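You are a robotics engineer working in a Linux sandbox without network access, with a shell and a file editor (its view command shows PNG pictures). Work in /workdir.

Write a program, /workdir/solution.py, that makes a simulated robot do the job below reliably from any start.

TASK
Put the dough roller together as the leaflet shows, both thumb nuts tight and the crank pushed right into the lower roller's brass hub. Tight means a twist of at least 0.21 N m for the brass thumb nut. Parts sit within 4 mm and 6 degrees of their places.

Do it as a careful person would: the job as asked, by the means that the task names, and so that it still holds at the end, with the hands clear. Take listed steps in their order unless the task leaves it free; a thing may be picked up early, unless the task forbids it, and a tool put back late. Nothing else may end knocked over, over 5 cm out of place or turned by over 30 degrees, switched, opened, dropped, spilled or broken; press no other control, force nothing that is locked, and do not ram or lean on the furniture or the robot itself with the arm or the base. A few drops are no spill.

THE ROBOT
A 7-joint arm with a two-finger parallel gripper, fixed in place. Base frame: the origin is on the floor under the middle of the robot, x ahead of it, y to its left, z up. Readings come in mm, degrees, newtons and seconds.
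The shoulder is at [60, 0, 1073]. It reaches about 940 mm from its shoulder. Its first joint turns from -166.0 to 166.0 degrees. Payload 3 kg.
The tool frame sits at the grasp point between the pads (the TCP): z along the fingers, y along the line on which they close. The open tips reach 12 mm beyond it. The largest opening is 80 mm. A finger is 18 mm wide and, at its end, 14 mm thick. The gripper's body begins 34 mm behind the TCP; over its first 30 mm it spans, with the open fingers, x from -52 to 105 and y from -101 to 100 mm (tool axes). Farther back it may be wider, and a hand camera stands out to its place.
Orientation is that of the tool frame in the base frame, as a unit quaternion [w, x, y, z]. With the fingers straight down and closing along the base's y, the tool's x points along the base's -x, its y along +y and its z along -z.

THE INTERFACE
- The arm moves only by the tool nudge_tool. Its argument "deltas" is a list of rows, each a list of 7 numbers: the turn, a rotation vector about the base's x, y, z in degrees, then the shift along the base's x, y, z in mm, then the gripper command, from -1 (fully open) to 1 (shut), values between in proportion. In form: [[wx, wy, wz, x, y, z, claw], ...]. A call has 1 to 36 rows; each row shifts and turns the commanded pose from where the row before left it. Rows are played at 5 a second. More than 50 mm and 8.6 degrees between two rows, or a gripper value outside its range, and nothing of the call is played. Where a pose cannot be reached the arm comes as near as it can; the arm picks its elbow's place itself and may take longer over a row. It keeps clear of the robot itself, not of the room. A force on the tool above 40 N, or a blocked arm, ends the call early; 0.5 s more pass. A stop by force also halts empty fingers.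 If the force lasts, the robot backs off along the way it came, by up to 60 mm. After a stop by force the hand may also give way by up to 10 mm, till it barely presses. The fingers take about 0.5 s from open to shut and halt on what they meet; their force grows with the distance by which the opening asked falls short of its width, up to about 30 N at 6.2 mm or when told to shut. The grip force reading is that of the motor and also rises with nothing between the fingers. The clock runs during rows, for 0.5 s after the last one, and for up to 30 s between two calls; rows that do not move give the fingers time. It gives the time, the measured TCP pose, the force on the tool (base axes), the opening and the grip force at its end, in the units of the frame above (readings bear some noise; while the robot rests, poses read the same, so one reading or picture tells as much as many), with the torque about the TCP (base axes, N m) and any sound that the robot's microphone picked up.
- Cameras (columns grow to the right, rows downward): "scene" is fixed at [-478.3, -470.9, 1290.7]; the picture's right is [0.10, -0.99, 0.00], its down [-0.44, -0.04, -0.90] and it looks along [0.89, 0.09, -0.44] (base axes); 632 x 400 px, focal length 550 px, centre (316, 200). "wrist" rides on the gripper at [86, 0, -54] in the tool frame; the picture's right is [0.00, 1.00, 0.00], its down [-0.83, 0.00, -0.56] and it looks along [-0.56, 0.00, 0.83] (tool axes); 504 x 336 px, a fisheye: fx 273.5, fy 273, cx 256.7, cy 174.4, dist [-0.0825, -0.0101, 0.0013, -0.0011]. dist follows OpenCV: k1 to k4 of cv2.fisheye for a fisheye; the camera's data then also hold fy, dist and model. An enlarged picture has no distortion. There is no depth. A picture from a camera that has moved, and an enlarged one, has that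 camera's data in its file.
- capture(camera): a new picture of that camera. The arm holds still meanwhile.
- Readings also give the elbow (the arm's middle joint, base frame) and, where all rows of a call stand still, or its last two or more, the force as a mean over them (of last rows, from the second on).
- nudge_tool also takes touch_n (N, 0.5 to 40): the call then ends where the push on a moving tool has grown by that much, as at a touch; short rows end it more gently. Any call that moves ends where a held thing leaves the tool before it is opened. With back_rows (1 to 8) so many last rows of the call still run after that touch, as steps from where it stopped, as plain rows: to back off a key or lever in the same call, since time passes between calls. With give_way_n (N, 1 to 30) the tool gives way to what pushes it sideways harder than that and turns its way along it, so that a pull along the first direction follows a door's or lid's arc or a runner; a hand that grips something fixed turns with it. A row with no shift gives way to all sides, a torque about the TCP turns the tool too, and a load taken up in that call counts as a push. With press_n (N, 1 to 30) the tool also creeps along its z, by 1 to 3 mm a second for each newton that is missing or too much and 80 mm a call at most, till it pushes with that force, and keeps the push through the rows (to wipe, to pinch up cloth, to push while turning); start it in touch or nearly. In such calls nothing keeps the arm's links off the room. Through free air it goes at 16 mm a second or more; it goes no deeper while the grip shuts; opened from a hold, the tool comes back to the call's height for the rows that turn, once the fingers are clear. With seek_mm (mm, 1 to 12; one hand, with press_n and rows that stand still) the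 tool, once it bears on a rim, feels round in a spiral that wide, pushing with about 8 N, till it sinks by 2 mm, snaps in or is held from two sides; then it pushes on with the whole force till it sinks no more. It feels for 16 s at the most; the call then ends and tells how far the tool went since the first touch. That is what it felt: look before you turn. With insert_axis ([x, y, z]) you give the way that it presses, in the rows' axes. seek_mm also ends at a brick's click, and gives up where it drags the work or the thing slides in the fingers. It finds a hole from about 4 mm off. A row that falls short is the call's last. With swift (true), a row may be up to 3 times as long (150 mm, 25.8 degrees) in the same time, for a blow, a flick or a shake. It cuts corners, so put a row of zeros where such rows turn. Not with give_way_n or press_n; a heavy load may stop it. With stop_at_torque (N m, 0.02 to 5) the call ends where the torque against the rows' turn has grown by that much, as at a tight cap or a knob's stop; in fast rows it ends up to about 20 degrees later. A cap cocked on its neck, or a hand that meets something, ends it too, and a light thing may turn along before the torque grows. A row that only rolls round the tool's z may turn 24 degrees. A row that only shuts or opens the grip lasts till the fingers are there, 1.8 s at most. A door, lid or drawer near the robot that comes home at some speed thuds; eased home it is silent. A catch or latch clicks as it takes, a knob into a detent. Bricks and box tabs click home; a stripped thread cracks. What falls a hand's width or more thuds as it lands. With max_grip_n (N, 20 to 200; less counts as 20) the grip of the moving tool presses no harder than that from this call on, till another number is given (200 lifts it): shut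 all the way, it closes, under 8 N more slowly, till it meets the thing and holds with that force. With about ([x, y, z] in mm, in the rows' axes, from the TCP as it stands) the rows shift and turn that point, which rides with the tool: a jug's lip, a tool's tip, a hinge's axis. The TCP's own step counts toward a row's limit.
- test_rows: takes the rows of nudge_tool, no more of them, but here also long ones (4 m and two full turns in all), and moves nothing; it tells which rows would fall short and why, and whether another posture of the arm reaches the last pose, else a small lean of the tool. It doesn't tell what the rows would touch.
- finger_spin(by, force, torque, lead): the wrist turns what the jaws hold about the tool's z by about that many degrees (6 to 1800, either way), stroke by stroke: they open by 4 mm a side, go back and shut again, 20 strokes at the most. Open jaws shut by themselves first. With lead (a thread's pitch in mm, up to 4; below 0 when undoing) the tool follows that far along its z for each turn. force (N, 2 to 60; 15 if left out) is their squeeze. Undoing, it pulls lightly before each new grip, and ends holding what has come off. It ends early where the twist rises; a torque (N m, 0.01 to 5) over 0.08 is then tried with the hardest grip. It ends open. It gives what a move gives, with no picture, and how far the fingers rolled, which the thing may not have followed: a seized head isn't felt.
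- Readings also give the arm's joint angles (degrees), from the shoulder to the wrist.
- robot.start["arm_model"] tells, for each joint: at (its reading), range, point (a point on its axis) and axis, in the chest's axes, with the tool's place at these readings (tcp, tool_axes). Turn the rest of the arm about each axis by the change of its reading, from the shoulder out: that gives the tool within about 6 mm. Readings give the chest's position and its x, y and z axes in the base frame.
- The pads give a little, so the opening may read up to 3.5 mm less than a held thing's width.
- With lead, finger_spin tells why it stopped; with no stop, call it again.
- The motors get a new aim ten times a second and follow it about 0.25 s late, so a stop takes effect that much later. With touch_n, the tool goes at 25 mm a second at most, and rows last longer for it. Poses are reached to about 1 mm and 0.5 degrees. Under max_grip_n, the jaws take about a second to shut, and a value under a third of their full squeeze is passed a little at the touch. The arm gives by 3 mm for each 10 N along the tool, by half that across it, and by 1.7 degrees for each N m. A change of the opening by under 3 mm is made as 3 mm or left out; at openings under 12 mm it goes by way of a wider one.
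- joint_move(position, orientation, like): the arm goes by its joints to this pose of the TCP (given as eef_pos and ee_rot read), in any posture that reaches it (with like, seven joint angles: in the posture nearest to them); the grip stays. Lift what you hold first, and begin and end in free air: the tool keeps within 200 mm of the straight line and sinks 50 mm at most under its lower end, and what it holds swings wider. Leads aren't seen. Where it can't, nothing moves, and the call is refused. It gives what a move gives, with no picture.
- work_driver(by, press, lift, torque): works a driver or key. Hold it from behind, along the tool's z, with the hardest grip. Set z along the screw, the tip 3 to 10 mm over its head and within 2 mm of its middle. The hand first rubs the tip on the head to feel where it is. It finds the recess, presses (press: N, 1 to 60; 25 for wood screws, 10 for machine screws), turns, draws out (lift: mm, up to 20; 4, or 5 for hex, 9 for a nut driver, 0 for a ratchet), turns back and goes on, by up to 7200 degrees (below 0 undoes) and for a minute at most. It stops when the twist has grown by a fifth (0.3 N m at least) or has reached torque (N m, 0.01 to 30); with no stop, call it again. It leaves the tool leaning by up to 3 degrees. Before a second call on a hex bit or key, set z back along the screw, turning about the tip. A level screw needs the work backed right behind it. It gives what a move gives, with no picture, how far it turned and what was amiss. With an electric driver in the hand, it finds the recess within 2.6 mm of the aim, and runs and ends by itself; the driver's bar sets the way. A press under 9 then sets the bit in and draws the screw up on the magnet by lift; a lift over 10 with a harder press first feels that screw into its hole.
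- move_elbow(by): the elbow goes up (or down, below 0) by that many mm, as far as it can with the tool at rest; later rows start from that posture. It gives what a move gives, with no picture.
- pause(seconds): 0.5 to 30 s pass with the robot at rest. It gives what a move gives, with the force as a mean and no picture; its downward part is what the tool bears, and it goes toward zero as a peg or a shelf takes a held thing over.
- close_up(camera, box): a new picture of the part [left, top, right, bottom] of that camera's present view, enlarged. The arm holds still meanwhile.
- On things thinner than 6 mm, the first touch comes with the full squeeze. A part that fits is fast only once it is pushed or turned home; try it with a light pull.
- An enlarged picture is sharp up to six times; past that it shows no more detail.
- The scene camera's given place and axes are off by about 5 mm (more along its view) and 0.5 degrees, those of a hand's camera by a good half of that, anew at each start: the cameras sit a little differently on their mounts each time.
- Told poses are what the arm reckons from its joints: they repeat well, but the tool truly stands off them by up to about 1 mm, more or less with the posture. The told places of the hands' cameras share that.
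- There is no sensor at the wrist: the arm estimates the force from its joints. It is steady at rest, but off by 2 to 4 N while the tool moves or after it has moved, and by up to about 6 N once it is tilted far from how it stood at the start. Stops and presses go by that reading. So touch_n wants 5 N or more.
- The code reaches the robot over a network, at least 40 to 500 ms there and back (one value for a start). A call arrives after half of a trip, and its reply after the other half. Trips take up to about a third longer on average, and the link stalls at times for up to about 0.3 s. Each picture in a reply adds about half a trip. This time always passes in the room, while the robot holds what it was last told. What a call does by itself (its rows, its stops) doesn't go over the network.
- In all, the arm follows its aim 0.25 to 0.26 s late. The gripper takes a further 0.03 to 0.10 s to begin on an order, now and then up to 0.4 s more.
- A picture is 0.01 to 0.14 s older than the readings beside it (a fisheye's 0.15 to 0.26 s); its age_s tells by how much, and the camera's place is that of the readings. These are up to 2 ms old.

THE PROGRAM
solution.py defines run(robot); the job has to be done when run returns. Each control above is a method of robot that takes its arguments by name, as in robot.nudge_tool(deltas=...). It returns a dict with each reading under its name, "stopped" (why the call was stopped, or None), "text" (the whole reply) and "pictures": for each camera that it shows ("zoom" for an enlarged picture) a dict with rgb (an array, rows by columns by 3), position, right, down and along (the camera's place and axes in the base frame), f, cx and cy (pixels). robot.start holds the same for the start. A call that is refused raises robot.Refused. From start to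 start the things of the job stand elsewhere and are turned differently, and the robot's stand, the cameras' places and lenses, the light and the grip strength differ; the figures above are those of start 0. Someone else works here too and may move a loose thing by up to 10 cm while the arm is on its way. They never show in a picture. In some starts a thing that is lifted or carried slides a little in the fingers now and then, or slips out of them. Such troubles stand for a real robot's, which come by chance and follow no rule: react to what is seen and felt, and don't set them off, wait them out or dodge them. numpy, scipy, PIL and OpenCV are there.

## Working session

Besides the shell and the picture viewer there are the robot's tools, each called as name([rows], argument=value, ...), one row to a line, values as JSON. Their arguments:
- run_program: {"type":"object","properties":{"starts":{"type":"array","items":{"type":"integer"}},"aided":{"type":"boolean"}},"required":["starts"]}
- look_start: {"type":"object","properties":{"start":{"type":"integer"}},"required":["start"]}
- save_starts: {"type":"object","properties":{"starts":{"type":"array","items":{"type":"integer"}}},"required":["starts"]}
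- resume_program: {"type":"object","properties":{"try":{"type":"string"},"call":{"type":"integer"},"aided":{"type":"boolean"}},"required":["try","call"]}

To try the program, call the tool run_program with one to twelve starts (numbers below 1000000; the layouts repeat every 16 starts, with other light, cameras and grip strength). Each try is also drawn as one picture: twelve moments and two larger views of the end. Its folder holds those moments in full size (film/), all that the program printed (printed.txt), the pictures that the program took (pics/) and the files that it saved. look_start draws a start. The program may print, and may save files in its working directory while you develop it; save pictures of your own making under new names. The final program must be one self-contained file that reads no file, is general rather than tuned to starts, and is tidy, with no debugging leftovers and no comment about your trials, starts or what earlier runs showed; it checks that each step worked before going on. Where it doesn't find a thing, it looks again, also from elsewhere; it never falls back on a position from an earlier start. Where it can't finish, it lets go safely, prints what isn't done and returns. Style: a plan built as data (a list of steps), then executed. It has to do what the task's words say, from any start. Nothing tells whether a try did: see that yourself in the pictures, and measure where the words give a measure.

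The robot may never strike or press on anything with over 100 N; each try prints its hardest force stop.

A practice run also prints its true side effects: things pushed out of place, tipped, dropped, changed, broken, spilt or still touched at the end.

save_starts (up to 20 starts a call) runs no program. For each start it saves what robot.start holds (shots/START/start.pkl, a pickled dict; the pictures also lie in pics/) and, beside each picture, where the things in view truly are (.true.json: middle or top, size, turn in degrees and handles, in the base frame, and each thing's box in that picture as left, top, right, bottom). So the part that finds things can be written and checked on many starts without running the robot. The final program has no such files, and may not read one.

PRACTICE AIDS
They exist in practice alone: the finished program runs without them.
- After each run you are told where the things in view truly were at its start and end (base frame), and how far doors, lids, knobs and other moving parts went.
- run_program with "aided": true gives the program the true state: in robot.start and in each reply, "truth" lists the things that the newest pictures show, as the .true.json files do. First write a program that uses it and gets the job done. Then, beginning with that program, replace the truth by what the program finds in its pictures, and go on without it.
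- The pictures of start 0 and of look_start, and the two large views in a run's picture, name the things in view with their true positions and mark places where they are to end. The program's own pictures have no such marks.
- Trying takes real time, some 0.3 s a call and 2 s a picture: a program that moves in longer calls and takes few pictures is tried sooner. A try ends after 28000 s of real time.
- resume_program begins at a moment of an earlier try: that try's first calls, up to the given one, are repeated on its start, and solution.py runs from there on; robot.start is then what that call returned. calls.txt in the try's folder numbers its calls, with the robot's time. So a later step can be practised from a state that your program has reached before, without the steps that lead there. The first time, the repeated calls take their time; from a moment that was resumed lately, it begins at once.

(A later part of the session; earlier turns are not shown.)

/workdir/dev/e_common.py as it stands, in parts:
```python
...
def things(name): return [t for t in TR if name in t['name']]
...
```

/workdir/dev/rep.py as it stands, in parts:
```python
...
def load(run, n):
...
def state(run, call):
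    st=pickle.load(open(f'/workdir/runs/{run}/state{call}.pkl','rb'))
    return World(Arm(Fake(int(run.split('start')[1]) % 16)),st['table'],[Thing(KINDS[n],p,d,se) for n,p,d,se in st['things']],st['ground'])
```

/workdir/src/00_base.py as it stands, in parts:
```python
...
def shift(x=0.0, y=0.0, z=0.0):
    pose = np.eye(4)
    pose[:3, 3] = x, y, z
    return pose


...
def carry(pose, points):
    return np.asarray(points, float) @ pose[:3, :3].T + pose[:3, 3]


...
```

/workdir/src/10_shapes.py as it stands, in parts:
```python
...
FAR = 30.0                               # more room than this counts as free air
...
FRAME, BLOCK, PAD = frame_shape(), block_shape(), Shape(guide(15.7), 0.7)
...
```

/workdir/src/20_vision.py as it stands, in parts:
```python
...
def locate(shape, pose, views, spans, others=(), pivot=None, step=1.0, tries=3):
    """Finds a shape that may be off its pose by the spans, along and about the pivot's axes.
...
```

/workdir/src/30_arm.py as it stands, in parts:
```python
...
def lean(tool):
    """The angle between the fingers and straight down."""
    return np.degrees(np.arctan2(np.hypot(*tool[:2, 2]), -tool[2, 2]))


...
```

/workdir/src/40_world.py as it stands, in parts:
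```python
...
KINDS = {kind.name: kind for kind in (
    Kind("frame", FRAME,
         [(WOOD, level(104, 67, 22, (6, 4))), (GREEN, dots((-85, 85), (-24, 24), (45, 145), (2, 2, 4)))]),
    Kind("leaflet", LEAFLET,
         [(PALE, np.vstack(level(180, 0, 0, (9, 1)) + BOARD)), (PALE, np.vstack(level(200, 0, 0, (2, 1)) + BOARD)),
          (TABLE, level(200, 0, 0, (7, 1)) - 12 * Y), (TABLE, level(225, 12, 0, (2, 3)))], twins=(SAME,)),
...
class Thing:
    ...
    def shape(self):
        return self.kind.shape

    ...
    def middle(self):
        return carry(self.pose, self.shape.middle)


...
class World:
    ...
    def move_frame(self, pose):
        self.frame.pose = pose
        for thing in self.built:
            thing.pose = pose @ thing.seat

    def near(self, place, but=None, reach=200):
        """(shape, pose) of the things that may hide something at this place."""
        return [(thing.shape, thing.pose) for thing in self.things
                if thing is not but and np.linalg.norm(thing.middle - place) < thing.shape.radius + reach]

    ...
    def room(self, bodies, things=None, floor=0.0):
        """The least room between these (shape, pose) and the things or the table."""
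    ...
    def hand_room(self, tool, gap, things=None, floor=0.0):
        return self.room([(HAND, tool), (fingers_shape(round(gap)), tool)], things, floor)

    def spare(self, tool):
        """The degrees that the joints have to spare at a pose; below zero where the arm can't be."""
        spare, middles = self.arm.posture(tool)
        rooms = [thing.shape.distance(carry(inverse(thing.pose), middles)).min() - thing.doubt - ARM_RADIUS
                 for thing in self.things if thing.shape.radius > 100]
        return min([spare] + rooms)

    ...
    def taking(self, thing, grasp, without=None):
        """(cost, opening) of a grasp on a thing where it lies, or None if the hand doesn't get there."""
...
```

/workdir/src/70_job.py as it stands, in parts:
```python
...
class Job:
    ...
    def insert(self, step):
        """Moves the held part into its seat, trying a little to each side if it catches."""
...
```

View /tmp/m.jpg

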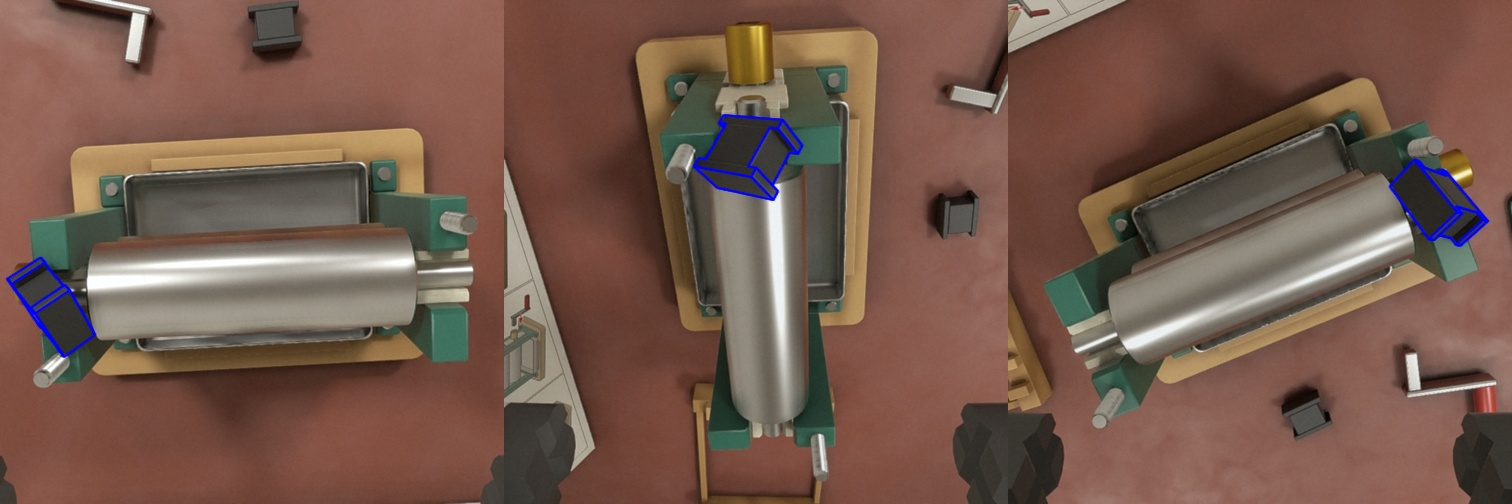

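```bash
cd /workdir && cat > /tmp/t128c.py <<'E'
import sys,time; sys.path.insert(0,'/workdir/dev')
from rep import *
run='043_start128'
d=load(run,32); w=state(run,272); w.move_frame(d['found'])
views=d['views']; kind=KINDS['pressure pad']; middle=np.array([431+5,-449-6,902+4.])
try: P=pickle.load(open('/tmp/P.pkl','rb'))
except: 
    P=[locate(PAD,shift(*(middle-carry(rest,kind.shape.middle)))@rest,views[1:],(15,15,15,48,48,180),w.near(middle),None,3,tries=6).pose for rest in kind.rests[1:]]; pickle.dump(P,open('/tmp/P.pkl','wb'))
w.things=[t for t in w.things if not(t.kind is kind and t.middle[1]>-100)]
for pose in P:
    th=Thing(kind,pose,1.0,stray=True,inspected=True); others=list(w.things); w.things.append(th)
    for g in kind.ways_aside:
        tool=th.pose@g.pose
        if lean(tool)<=57:
            lifts=[min(w.hand_room(shift(z=z)@tool,g.width+10,others),w.room([(PAD,shift(z=z)@th.pose)],others)+2) for z in range(10,170,15)]
            print('%.1f w %.1f lean %d room %.1f %.1f own %.1f lift %.1f spare %.0f'%(g.cost,g.width,lean(tool),w.hand_room(tool,g.width+16,others,-FAR),w.hand_room(tool,g.width+10,others,-FAR),w.hand_room(tool,g.width+10,[th]),min(lifts),w.spare(tool)),w.taking(th,g))
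    w.things.remove(th); print()
E
python3 /tmp/t128c.py
```

```text
1.5 w 24.2 lean 56 room -3.6 -5.5 own 3.5 lift 0.2 spare 43 None
1.5 w 24.2 lean 56 room -3.6 -5.5 own 3.5 lift 0.2 spare 18 None
2.0 w 24.2 lean 53 room -3.5 -5.2 own 3.5 lift 0.0 spare 47 None
2.0 w 24.2 lean 53 room -3.5 -5.2 own 3.5 lift 0.0 spare 17 None
3.0 w 24.2 lean 48 room -3.4 -4.9 own 3.5 lift -0.3 spare 15 None
4.0 w 24.2 lean 44 room -3.4 -4.7 own 3.5 lift -0.4 spare 13 None
4.0 w 31.5 lean 54 room -6.8 -7.4 own 4.1 lift -7.7 spare 25 None
4.0 w 31.5 lean 54 room -6.8 -7.4 own 4.1 lift -7.7 spare 25 None
4.0 w 31.5 lean 54 room -8.1 -7.9 own 4.1 lift -7.9 spare 27 None
4.0 w 31.5 lean 54 room -8.1 -7.9 own 4.1 lift -7.9 spare 27 None
5.0 w 31.5 lean 50 room -7.9 -7.9 own 4.1 lift -7.9 spare 25 None
5.0 w 31.5 lean 50 room -7.7 -7.3 own 4.1 lift -7.3 spare 28 None
5.0 w 24.2 lean 43 room -0.4 -0.4 own 3.5 lift 2.0 spare 59 None
5.0 w 24.2 lean 37 room -1.6 -1.6 own 3.5 lift 0.4 spare 4 None
5.0 w 31.5 lean 45 room -7.7 -6.6 own 4.1 lift -7.7 spare 26 None
5.0 w 31.5 lean 41 room -6.6 -6.5 own 4.1 lift -7.6 spare 33 None
5.2 w 24.2 lean 40 room -3.5 -4.5 own 3.5 lift -1.3 spare 10 None
6.0 w 31.5 lean 46 room -7.2 -5.9 own 4.1 lift -7.7 spare 27 None
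6.0 w 31.5 lean 46 room -7.9 -7.8 own 4.1 lift -7.7 spare 29 None
7.2 w 31.5 lean 43 room -6.4 -8.1 own 4.1 lift -8.1 spare 29 None
7.2 w 31.5 lean 43 room -7.8 -7.2 own 4.1 lift -7.2 spare 32 None
12.0 w 31.8 lean 52 room -7.4 -7.4 own 4.1 lift -4.5 spare 35 None
12.0 w 15.7 lean 52 room -17.9 -17.9 own 4.1 lift -10.2 spare 51 None
12.0 w 31.8 lean 52 room -6.2 -5.9 own 4.1 lift -4.5 spare 51 None
12.0 w 15.7 lean 52 room -17.9 -17.9 own 4.1 lift -10.2 spare 23 None
12.0 w 15.7 lean 48 room -1.3 -1.7 own 4.1 lift 3.6 spare -37 None
12.0 w 25.0 lean 48 room -2.7 -3.5 own 4.0 lift 0.7 spare -72 None
12.0 w 15.7 lean 48 room -1.3 -1.7 own 4.1 lift 3.6 spare -38 None
12.0 w 25.0 lean 48 room -2.7 -3.5 own 4.0 lift 0.7 spare -37 None
14.0 w 31.8 lean 52 room -8.9 -8.9 own 4.1 lift -3.7 spare 34 None
14.0 w 31.8 lean 52 room -7.4 -7.5 own 4.1 lift -5.9 spare 35 None
14.0 w 15.7 lean 52 room -10.1 -10.1 own 4.1 lift -2.4 spare 53 None
14.0 w 15.7 lean 52 room -20.7 -20.7 own 4.1 lift -17.6 spare 49 None
14.0 w 31.8 lean 52 room -7.4 -7.5 own 4.1 lift -5.9 spare 50 None
14.0 w 31.8 lean 52 room -6.3 -6.9 own 4.1 lift -3.7 spare 52 None
14.0 w 15.7 lean 52 room -20.7 -20.7 own 4.1 lift -17.6 spare 23 None
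14.0 w 15.7 lean 52 room -10.1 -10.1 own 4.1 lift -2.4 spare 23 None
14.0 w 15.7 lean 48 room -6.2 -6.6 own 4.1 lift -0.4 spare -37 None
14.0 w 15.7 lean 48 room 2.3 2.3 own 4.1 lift 3.6 spare -38 None
14.0 w 25.0 lean 48 room 2.6 1.6 own 4.0 lift 3.6 spare -66 None
14.0 w 25.0 lean 48 room -7.8 -8.1 own 4.0 lift -4.3 spare -18 None
14.0 w 15.7 lean 48 room 2.3 2.3 own 4.1 lift 3.6 spare -38 None
14.0 w 15.7 lean 48 room -6.2 -6.6 own 4.1 lift -0.4 spare -37 None
14.0 w 25.0 lean 48 room -7.8 -8.1 own 4.0 lift -4.3 spare -8 None
14.0 w 25.0 lean 48 room 2.6 1.6 own 4.0 lift 3.6 spare -33 None
14.1 w 31.8 lean 50 room -7.4 -7.1 own 4.1 lift -7.8 spare 26 None
14.1 w 25.0 lean 48 room -2.9 -3.9 own 4.0 lift 0.4 spare 58 None
14.1 w 31.8 lean 50 room -7.4 -7.1 own 4.1 lift -7.8 spare 26 None
14.1 w 25.0 lean 48 room -2.9 -3.9 own 4.0 lift 0.4 spare 15 None
14.1 w 31.8 lean 42 room -7.3 -7.8 own 4.1 lift -5.4 spare 40 None
14.1 w 15.7 lean 33 room -12.9 -11.4 own 4.1 lift -1.6 spare 57 None
14.1 w 31.8 lean 42 room -7.6 -7.6 own 4.1 lift -5.4 spare 39 None
14.1 w 15.7 lean 33 room -12.9 -11.4 own 4.1 lift -1.6 spare 25 None
14.1 w 15.7 lean 30 room -2.1 -2.1 own 4.1 lift 3.6 spare 8 None
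14.1 w 25.0 lean 38 room -4.5 -4.7 own 4.0 lift 0.1 spare -5 None
14.1 w 15.7 lean 30 room -2.1 -2.1 own 4.1 lift 3.6 spare -52 None
14.1 w 25.0 lean 38 room -4.5 -4.7 own 4.0 lift 0.1 spare 31 None
16.1 w 31.8 lean 50 room -6.7 -7.0 own 4.1 lift -7.7 spare 25 None
16.1 w 31.8 lean 50 room -8.0 -7.8 own 4.1 lift -7.8 spare 27 None
16.1 w 25.0 lean 48 room 2.0 0.3 own 4.0 lift 3.6 spare 59 (np.float64(1.9774353436334287), np.float64(41.0))
16.1 w 25.0 lean 48 room -4.5 -5.9 own 4.0 lift -1.9 spare 56 None
16.1 w 31.8 lean 50 room -8.0 -7.8 own 4.1 lift -7.8 spare 27 None
16.1 w 31.8 lean 50 room -6.7 -7.0 own 4.1 lift -7.7 spare 25 None
16.1 w 25.0 lean 48 room -4.5 -5.9 own 4.0 lift -1.9 spare 15 None
16.1 w 25.0 lean 48 room 2.0 0.3 own 4.0 lift 3.6 spare 15 (np.float64(2.0701414041856245), np.float64(41.0))
16.1 w 31.8 lean 42 room -8.1 -9.0 own 4.1 lift -2.0 spare 40 None
16.1 w 31.8 lean 42 room -7.4 -7.5 own 4.1 lift -5.9 spare 38 None
16.1 w 15.7 lean 33 room -7.1 -6.2 own 4.1 lift 2.4 spare 57 None
16.1 w 15.7 lean 33 room -16.1 -13.7 own 4.1 lift -5.9 spare 57 None
16.1 w 31.8 lean 42 room -7.4 -7.5 own 4.1 lift -5.9 spare 38 None
16.1 w 31.8 lean 42 room -8.1 -8.9 own 4.1 lift -2.2 spare 41 None
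16.1 w 15.7 lean 33 room -16.1 -13.7 own 4.1 lift -5.9 spare 25 None
16.1 w 15.7 lean 33 room -7.1 -6.2 own 4.1 lift 2.4 spare 25 None
16.1 w 15.7 lean 30 room -7.0 -7.0 own 4.1 lift -1.0 spare 8 None
16.1 w 15.7 lean 30 room 2.1 2.6 own 4.1 lift 3.6 spare 8 (np.float64(3.3710924108192994), np.float64(31.7))
16.1 w 25.0 lean 38 room 0.6 0.6 own 4.0 lift 3.6 spare -4 None
16.1 w 25.0 lean 38 room -7.6 -6.3 own 4.0 lift -3.3 spare -6 None
16.1 w 15.7 lean 30 room 2.1 2.6 own 4.1 lift 3.6 spare -54 None
16.1 w 15.7 lean 30 room -7.0 -7.0 own 4.1 lift -1.0 spare -48 None
16.1 w 25.0 lean 38 room -7.6 -6.3 own 4.0 lift -3.3 spare 30 None
16.1 w 25.0 lean 38 room 0.6 0.6 own 4.0 lift 3.6 spare 32 None

8.0 w 24.2 lean 43 room -0.4 -0.4 own 3.5 lift 2.0 spare 59 None
8.0 w 24.2 lean 37 room -1.6 -1.6 own 3.5 lift 0.4 spare 4 None
8.0 w 31.5 lean 41 room -6.6 -6.5 own 4.1 lift -7.6 spare 33 None
8.0 w 31.5 lean 45 room -7.7 -6.6 own 4.1 lift -7.6 spare 26 None
12.0 w 31.8 lean 52 room -6.1 -5.9 own 4.1 lift -4.4 spare 51 None
12.0 w 15.7 lean 52 room -17.8 -17.8 own 4.1 lift -10.1 spare 23 None
12.0 w 31.8 lean 52 room -7.3 -7.3 own 4.1 lift -4.4 spare 35 None
12.0 w 15.7 lean 52 room -17.8 -17.8 own 4.1 lift -10.1 spare 51 None
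12.0 w 15.7 lean 48 room -1.3 -1.7 own 4.1 lift 2.9 spare -38 None
12.0 w 25.0 lean 48 room -2.7 -3.5 own 4.0 lift 0.6 spare -37 None
12.0 w 15.7 lean 48 room -1.3 -1.7 own 4.1 lift 2.9 spare -37 None
12.0 w 25.0 lean 48 room -2.7 -3.5 own 4.0 lift 0.6 spare -71 None
14.0 w 31.8 lean 52 room -7.4 -7.6 own 4.1 lift -5.9 spare 50 None
14.0 w 31.8 lean 52 room -6.3 -6.9 own 4.1 lift -3.7 spare 52 None
14.0 w 15.7 lean 52 room -20.7 -20.7 own 4.1 lift -17.5 spare 23 None
14.0 w 15.7 lean 52 room -10.0 -10.0 own 4.1 lift -2.3 spare 23 None
14.0 w 31.8 lean 52 room -8.8 -8.8 own 4.1 lift -3.7 spare 34 None
14.0 w 31.8 lean 52 room -7.4 -7.6 own 4.1 lift -5.9 spare 35 None
14.0 w 15.7 lean 52 room -10.0 -10.0 own 4.1 lift -2.3 spare 53 None
14.0 w 15.7 lean 52 room -20.7 -20.7 own 4.1 lift -17.5 spare 49 None
14.0 w 15.7 lean 48 room 2.3 2.3 own 4.1 lift 2.9 spare -38 None
14.0 w 15.7 lean 48 room -6.2 -6.6 own 4.1 lift -0.4 spare -37 None
14.0 w 25.0 lean 48 room -7.8 -8.1 own 4.0 lift -4.3 spare -9 None
14.0 w 25.0 lean 48 room 2.6 1.6 own 4.0 lift 2.9 spare -33 None
14.0 w 15.7 lean 48 room -6.2 -6.6 own 4.1 lift -0.4 spare -37 None
14.0 w 15.7 lean 48 room 2.3 2.3 own 4.1 lift 2.9 spare -38 None
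14.0 w 25.0 lean 48 room 2.6 1.6 own 4.0 lift 2.9 spare -66 None
14.0 w 25.0 lean 48 room -7.8 -8.1 own 4.0 lift -4.3 spare -19 None
14.1 w 31.8 lean 42 room -7.6 -7.6 own 4.1 lift -5.4 spare 39 None
14.1 w 15.7 lean 33 room -12.9 -11.3 own 4.1 lift -1.5 spare 25 None
14.1 w 31.8 lean 42 room -7.3 -7.8 own 4.1 lift -5.4 spare 40 None
14.1 w 15.7 lean 33 room -12.9 -11.3 own 4.1 lift -1.5 spare 57 None
14.1 w 15.7 lean 30 room -2.1 -2.1 own 4.1 lift 2.9 spare -51 None
14.1 w 25.0 lean 38 room -4.5 -4.8 own 4.0 lift 0.1 spare 31 None
14.1 w 15.7 lean 30 room -2.1 -2.1 own 4.1 lift 2.9 spare 8 None
14.1 w 25.0 lean 38 room -4.5 -4.8 own 4.0 lift 0.1 spare -5 None
16.1 w 31.8 lean 42 room -7.4 -7.6 own 4.1 lift -5.9 spare 38 None
16.1 w 31.8 lean 42 room -8.1 -8.9 own 4.1 lift -2.1 spare 41 None
16.1 w 15.7 lean 33 room -16.1 -13.8 own 4.1 lift -5.9 spare 25 None
16.1 w 15.7 lean 33 room -7.0 -6.1 own 4.1 lift 2.4 spare 25 None
16.1 w 31.8 lean 42 room -8.1 -9.0 own 4.1 lift -2.0 spare 40 None
16.1 w 31.8 lean 42 room -7.4 -7.6 own 4.1 lift -5.9 spare 38 None
16.1 w 15.7 lean 33 room -7.0 -6.1 own 4.1 lift 2.4 spare 57 None
16.1 w 15.7 lean 33 room -16.1 -13.8 own 4.1 lift -5.9 spare 57 None
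16.1 w 15.7 lean 30 room 2.1 2.6 own 4.1 lift 2.9 spare -54 None
16.1 w 15.7 lean 30 room -7.0 -7.0 own 4.1 lift -1.0 spare -47 None
16.1 w 25.0 lean 38 room -7.6 -6.3 own 4.0 lift -3.4 spare 30 None
16.1 w 25.0 lean 38 room 0.6 0.6 own 4.0 lift 2.9 spare 32 None
16.1 w 15.7 lean 30 room -7.0 -7.0 own 4.1 lift -1.0 spare 8 None
16.1 w 15.7 lean 30 room 2.1 2.6 own 4.1 lift 2.9 spare 8 (np.float64(3.3609841071498625), np.float64(31.700000000000003))
16.1 w 25.0 lean 38 room 0.6 0.6 own 4.0 lift 2.9 spare -4 None
16.1 w 25.0 lean 38 room -7.6 -6.3 own 4.0 lift -3.4 spare -6 None
```

```bash
cd /workdir && wc -l src/*.py && cat src/00_base.py src/10_shapes.py
```

```text
    87 src/00_base.py
   220 src/10_shapes.py
   206 src/20_vision.py
   168 src/30_arm.py
   121 src/35_survey.py
   430 src/40_world.py
    50 src/60_plan.py
   692 src/70_job.py
    11 src/80_run.py
  1985 total
"""Puts the dough roller together in the leaflet's order.

Lengths are in mm, angles in degrees, forces in N. Poses are 4 x 4 matrices. Every part has an
edge model that is fitted to pictures of the wrist camera: on the table, in the hand and in its seat.
"""
from bisect import bisect_left
from contextlib import contextmanager, suppress
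from dataclasses import dataclass, replace
from functools import cached_property, lru_cache
from itertools import chain, product

import cv2
import numpy as np
from scipy.spatial import ConvexHull, KDTree
from scipy.spatial.transform import Rotation

# ---------------------------------------------------------------- poses

X, Y, Z = np.eye(3)


def shift(x=0.0, y=0.0, z=0.0):
    pose = np.eye(4)
    pose[:3, 3] = x, y, z
    return pose


def turn(vector):
    """The turn about a rotation vector in degrees."""
    pose = np.eye(4)
    pose[:3, :3] = cv2.Rodrigues(np.radians(np.asarray(vector, float)))[0]
    return pose


def nudged(six):
    return shift(*six[:3]) @ turn(six[3:])


def inverse(pose):
    return np.linalg.inv(pose)


def carry(pose, points):
    return np.asarray(points, float) @ pose[:3, :3].T + pose[:3, 3]


def turn_vector(pose):
    return Rotation.from_matrix(pose[:3, :3]).as_rotvec(degrees=True)


def step_between(start, goal):
    """The turn about the base's axes and the shift that lead from one pose to another."""
    return turn_vector(goal @ inverse(start)), goal[:3, 3] - start[:3, 3]


def stepped(pose, angle, offset):
    moved = turn(angle) @ pose
    moved[:3, 3] = pose[:3, 3] + offset
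    return moved


def apart(one, other):
    """How far two poses differ: (mm, degrees)."""
    angle, offset = step_between(one, other)
    return np.linalg.norm(offset), np.linalg.norm(angle)


def heading(vector):
    return np.degrees(np.arctan2(vector[1], vector[0]))


def wrapped(angle, middle=0.0, period=360.0):
    return (angle - middle + period / 2) % period - period / 2 + middle


def unit(vectors):
    return vectors / (np.linalg.norm(vectors, axis=-1, keepdims=True) + 1e-12)


def thinned(items, most):
    return items[np.linspace(0, len(items) - 1, min(len(items), most)).astype(int)]


def downward(yaw, pitch=0.0):
    """Fingers down; at yaw 0 the camera is on the -x side, and a pitch raises the camera."""
    return turn(yaw * Z) @ turn(180 * Y) @ turn(pitch * Y)


# ---------------------------------------------------------------- shapes


def box(xs, ys, zs):
    return np.array([(x, y, z) for x in xs for y in ys for z in zs], float)


def ring(axis, middle, radius, height, sides=48):
    angles = np.arange(sides) * 2 * np.pi / sides
    flat = np.array(middle) + radius * np.c_[np.cos(angles), np.sin(angles)]
    return np.insert(flat, axis, height, axis=1)


def rod(axis, middle, radius, ends, sides=48):
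    return np.vstack([ring(axis, middle, radius, end, sides) for end in ends])


def outline(half_x, half_y, radius, z):
    """A level rectangle with rounded corners."""
    angles = np.radians([90 * corner + part for corner in range(4) for part in np.linspace(0, 90, 5)])
    signs = np.repeat([(1, 1), (-1, 1), (-1, -1), (1, -1)], 5, axis=0)
    flat = signs * (half_x - radius, half_y - radius) + radius * np.c_[np.cos(angles), np.sin(angles)]
    return np.insert(flat, 2, z, axis=1)


def slab(half_x, half_y, radius, zs):
    return np.vstack([outline(half_x, half_y, radius, z) for z in zs])


FAR = 30.0                               # more room than this counts as free air


class Shape:
    """A union of convex solids, with points along the edges that a picture can show.

    loops are further edges, each as (corners, normal of the face that they lie in).
    shows picks the points of the solids' edges that are clear enough to be used.
    """

    def __init__(self, solids, spacing=1.0, loops=(), shows=None):
        self.solids = solids
        self.corners = np.vstack(solids)
        hulls = [ConvexHull(solid) for solid in solids]
        planes = [np.unique(hull.equations.round(5), axis=0) for hull in hulls]
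        self.normals, self.levels = np.vstack(planes)[:, :3].T, np.vstack(planes)[:, 3]
        self.firsts = np.cumsum([0] + [len(some) for some in planes[:-1]])   # where each solid's planes begin
        self.faces = np.vstack([hull.points[hull.simplices] for hull in hulls])
        edges = []
        for hull in hulls:
            normals = hull.equations[:, :3]
            for face, (corners, neighbours) in enumerate(zip(hull.simplices, hull.neighbors)):
                for k, other in enumerate(neighbours):
                    if other > face and normals[face] @ normals[other] < 0.9999:
                        edges.append((*hull.points[np.delete(corners, k)], normals[face], normals[other]))
        rows = self._along(edges, spacing)
        points, first, second = rows[:, 0], rows[:, 2], rows[:, 3]
        self.wire = points[np.unique((points / 3).round(), axis=0, return_index=True)[1]]
        self.middle = (self.corners.min(0) + self.corners.max(0)) / 2
        self.radius = np.linalg.norm(self.corners - self.middle, axis=1).max()
        free = (self.distance(points + 0.3 * first - 0.05 * second) > 0.01) \
            & (self.distance(points + 0.3 * second - 0.05 * first) > 0.01)
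        rows = rows[free & shows(points)] if shows else rows[free]
        sharp = (rows[:, 2] * rows[:, 3]).sum(1) < 0.75
        for corners, normal in loops:
            more = self._along([(a, b, normal, normal) for a, b in zip(corners, np.roll(corners, 1, 0))], spacing)
            rows, sharp = np.concatenate([rows, more]), np.r_[sharp, np.ones(len(more), bool)]
        self.points, self.tangents, self.first, self.second = rows.transpose(1, 0, 2)
        self.sharp = sharp

    @staticmethod
    def _along(edges, spacing):
        rows = []
        for a, b, first, second in edges:
            count = max(1, round(np.linalg.norm(b - a) / spacing))
            rows += [(a + (b - a) * (k + 0.5) / count, unit(b - a), first, second) for k in range(count)]
        return np.array(rows)

    def distance(self, points):
        """A lower bound of the points' distance from the shape; below zero inside it."""
        return np.maximum.reduceat(points @ self.normals + self.levels, self.firsts, axis=1).min(1)

    def gap_to(self, other, pose):
        """The room between this shape and another, which stands at the pose in this one's axes."""
        room = FAR
        for one, points in ((self, carry(pose, other.wire)), (other, carry(inverse(pose), self.wire))):
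            near = ((points > one.corners.min(0) - FAR) & (points < one.corners.max(0) + FAR)).all(1)
            if near.any():
                room = min(room, one.distance(points[near]).min())
        return room

    def hides(self, points, eye, margin=-0.05):
        """Which points the shape, grown by the margin, hides from the eye."""
        height = points @ self.normals + self.levels - margin
        slope = eye @ self.normals + self.levels - margin - height + 1e-9
        crossing = -height / slope
        enter = np.maximum.reduceat(np.where(slope < 0, crossing, 0.0), self.firsts, axis=1)
        leave = np.minimum.reduceat(np.where(slope > 0, crossing, 1.0), self.firsts, axis=1)
        return (np.maximum(enter, 0.0) < np.minimum(leave, 1.0)).any(1)

    def facing(self, eye):
        """The indices of the edge points that face the eye, given in the shape's own axes."""
        rays = eye - self.points
        one, other = (np.einsum("ij,ij->i", rays, normals) > 0 for normals in (self.first, self.second))
        return np.flatnonzero((one != other) | (one & other & self.sharp))


BOTH = (1, -1)
SLOT_X = 85.0                            # the uprights' middles, from the frame's middle
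STUDS = ((85.0, 26.0), (-85.0, -26.0))
POST_TOP, STUD_TOP = 156.5, 182.0


def frame_shape():
    solids = [slab(112, 75, 10, (0, 22))]
    for s, stud in zip(BOTH, STUDS):
        xs = (77.15 * s, 92.85 * s)
        solids += [box(xs, (-35.8, 35.8), (22, 50)), box(xs, (-55.6, 55.6), (22, 27)),
                   box((-59.7, 59.7), (56.6 * s, 64.4 * s), (22, 27.8)),
                   rod(2, stud, 4, (POST_TOP, STUD_TOP - 0.6), 16)]
        for t in BOTH:
            solids.append(np.vstack([box(xs, (12.55 * t, 35.8 * t), (50, POST_TOP - 2.7)),
                                     box(xs, (14.4 * t, 35.8 * t), (POST_TOP - 0.1,))]))
    return Shape(solids, 2.0, shows=lambda p: (abs(p[:, 1]) > 56) | (abs(p[:, 0]) > 95) | (p[:, 2] > 32))


def guide(height):
    """The H section that blocks and pads share."""
    return [box((8.6 * s, 12.5 * s), (-15.9, 15.9), (0, height)) for s in BOTH] \
        + [box((-8.6, 8.6), (-11.8, 11.8), (0, height))]


def block_shape():
    ears = [np.vstack([box((-12.5, 12.5), (6.45 * s, 11.95 * s), (32, 45)),
                       box((-12.5, 12.5), (7.9 * s, 11.95 * s), (46.4,))]) for s in BOTH]
    return Shape(guide(32.1) + ears, 0.7)


def roller_shape(hub, shows=None):
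    barrel = np.vstack([rod(0, (0, 0), BARREL, (-69.5, 69.5)), rod(0, (0, 0), BARREL - 1, (-70.5, 70.5))])
    solids = [barrel, rod(0, (0, 0), 6, (-100, 100), 24)] + [rod(0, (0, 0), 11.5, (99.5, HUB_END))] * hub
    return Shape(solids, 1.5, shows=shows)


def socket_shape():
    """The hub alone, with the origin in the mouth of its square socket."""
    mouth = np.array([(0.05, 5.1 * a, 5.1 * b) for a, b in ((1, 1), (-1, 1), (-1, -1), (1, -1))])
    return Shape([rod(0, (0, 0), 11.5, (99.5 - HUB_END, 0))], 0.5, [(mouth, X)])


def pan_shape():
    walls = []
    for s in BOTH:
        walls += [np.vstack([rod(1, (73.4 * s, 19.4), 0.6, (-50, 50), 12), box((72.8 * s, 74 * s), (-50, 50), (0,))]),
                  np.vstack([rod(0, (54.4 * s, 19.4), 0.6, (-69, 69), 12), box((-69, 69), (53.8 * s, 55 * s), (0,))])]
    return Shape([slab(74, 55, 6, (0, 1))] + walls, 2.0,
                 shows=lambda p: (p[:, 2] < 0.1) | (p[:, 2] > 18.8) & ((abs(p[:, 0]) < 68.9) | (abs(p[:, 1]) < 49.9)))


def plate_shape():
    return Shape([slab(97.7, 35.9, 8, (0, 5.9)), box((-38.5, 38.5), (-6.95, 6.95), (5.9, 23.4))], 1.5,
                 [(ring(2, stud, 4.6, 6.0, 24), Z) for stud in STUDS])


def nut_shape(shows):
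    return Shape([rod(2, (0, 0), 14.3, (4, 16.8)), rod(2, (0, 0), 9, (0, 4))], 1.0,
                 [(ring(2, (0, 0), 4.3, 16.9, 32), Z), (ring(2, (0, 0), 4.3, -0.1, 32), -Z)], shows)


def crank_shape():
    """The origin is the shank's tip, x runs along the shank and y towards the handle."""
    solids = [box((0, 30), (-4.7, 4.7), (-4.7, 4.7)), box((30, 34.2), (-7.4, 61.4), (-6.8, 6.8)),
              rod(0, (CRANK_THROW, 0), 8, (34.2, 82.5), 32)]
    return Shape(solids, 0.8)


def cradle_shape():
    solids = [box((-77, 77), (55 * s, 63 * s), (0, 12)) for s in BOTH]
    for s in BOTH:
        xs = (77 * s, 92.5 * s)
        solids.append(box(xs, (-63.5, 63.5), (0, 21.5)))
        solids += [box(xs, (y - 4, y + 4), (21.5, 31)) for y in (-48, -26, 26, 48)]
    return Shape(solids, 3.0)


def leaflet_shape():
    """The origin is the middle of the board's foot; it leans back towards +y."""
    return Shape([np.vstack([box((-210, 210), (0, 193), (0,)), box((-210, 210), (140, 146), (265,))])], 4.0,
                 shows=lambda p: (p[:, 1] < p[:, 2] + 1) & (p[:, 2] < 200))


@lru_cache(maxsize=None)
def fingers_shape(gap):
    solids = []
    for s in BOTH:
        inner = gap / 2
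        solids += [box((-9.5, 9.5), (inner * s, (inner + 15) * s), (-10, TIP)),
                   np.vstack([box((-10, 10), ((inner + 7) * s, (inner + 16) * s), (-8,)),
                              box((-11, 11), ((inner + 11) * s, (inner + 27) * s), (-22, -36))])]
    return Shape(solids, 3.0)


def hand_shape():
    body = np.vstack([box((-20, 20), (-102, 102), (-34, -105)), rod(2, (0, 0), 32, (-90, -107), 12)])
    stalk = np.vstack([box((30,), (-6, 6), (-89, -101)), box((88,), (-6, 6), (-66, -78))])
    return Shape([body, stalk, carry(MOUNT, box((-13, 13), (-13, 13), (-26, 0))),
                  box((-53, -30), (-15, 15), (-44, -85)), box((-25, 25), (-102, 102), (-105, -148)),
                  rod(2, (0, 0), 47, (-105, -290), 12)], 3.0)


MOUNT = np.array([[0, -0.8257, -0.5641, 86], [1, 0, 0, 0], [0, -0.5641, 0.8257, -54], [0, 0, 0, 1]])
TIP = 12.0                               # how far the finger tips reach beyond the TCP
BARREL, HUB_END, CRANK_THROW = 22.5, 125.2, 54.0
FRAME, BLOCK, PAD = frame_shape(), block_shape(), Shape(guide(15.7), 0.7)
DRIVE, PLAIN, CRADLE = roller_shape(True), roller_shape(False), cradle_shape()
DRIVE_ENDS, PLAIN_ENDS = (roller_shape(hub, lambda p: abs(p[:, 0]) > 66) for hub in (True, False))
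NUT, NUT_SIDE, NUT_UNDER = (nut_shape(shows) for shows in (lambda p: p[:, 2] > 16, None, lambda p: p[:, 2] < 4.1))
PAN, PLATE = pan_shape(), plate_shape()
CRANK, SOCKET, LEAFLET, HAND = crank_shape(), socket_shape(), leaflet_shape(), hand_shape()
```

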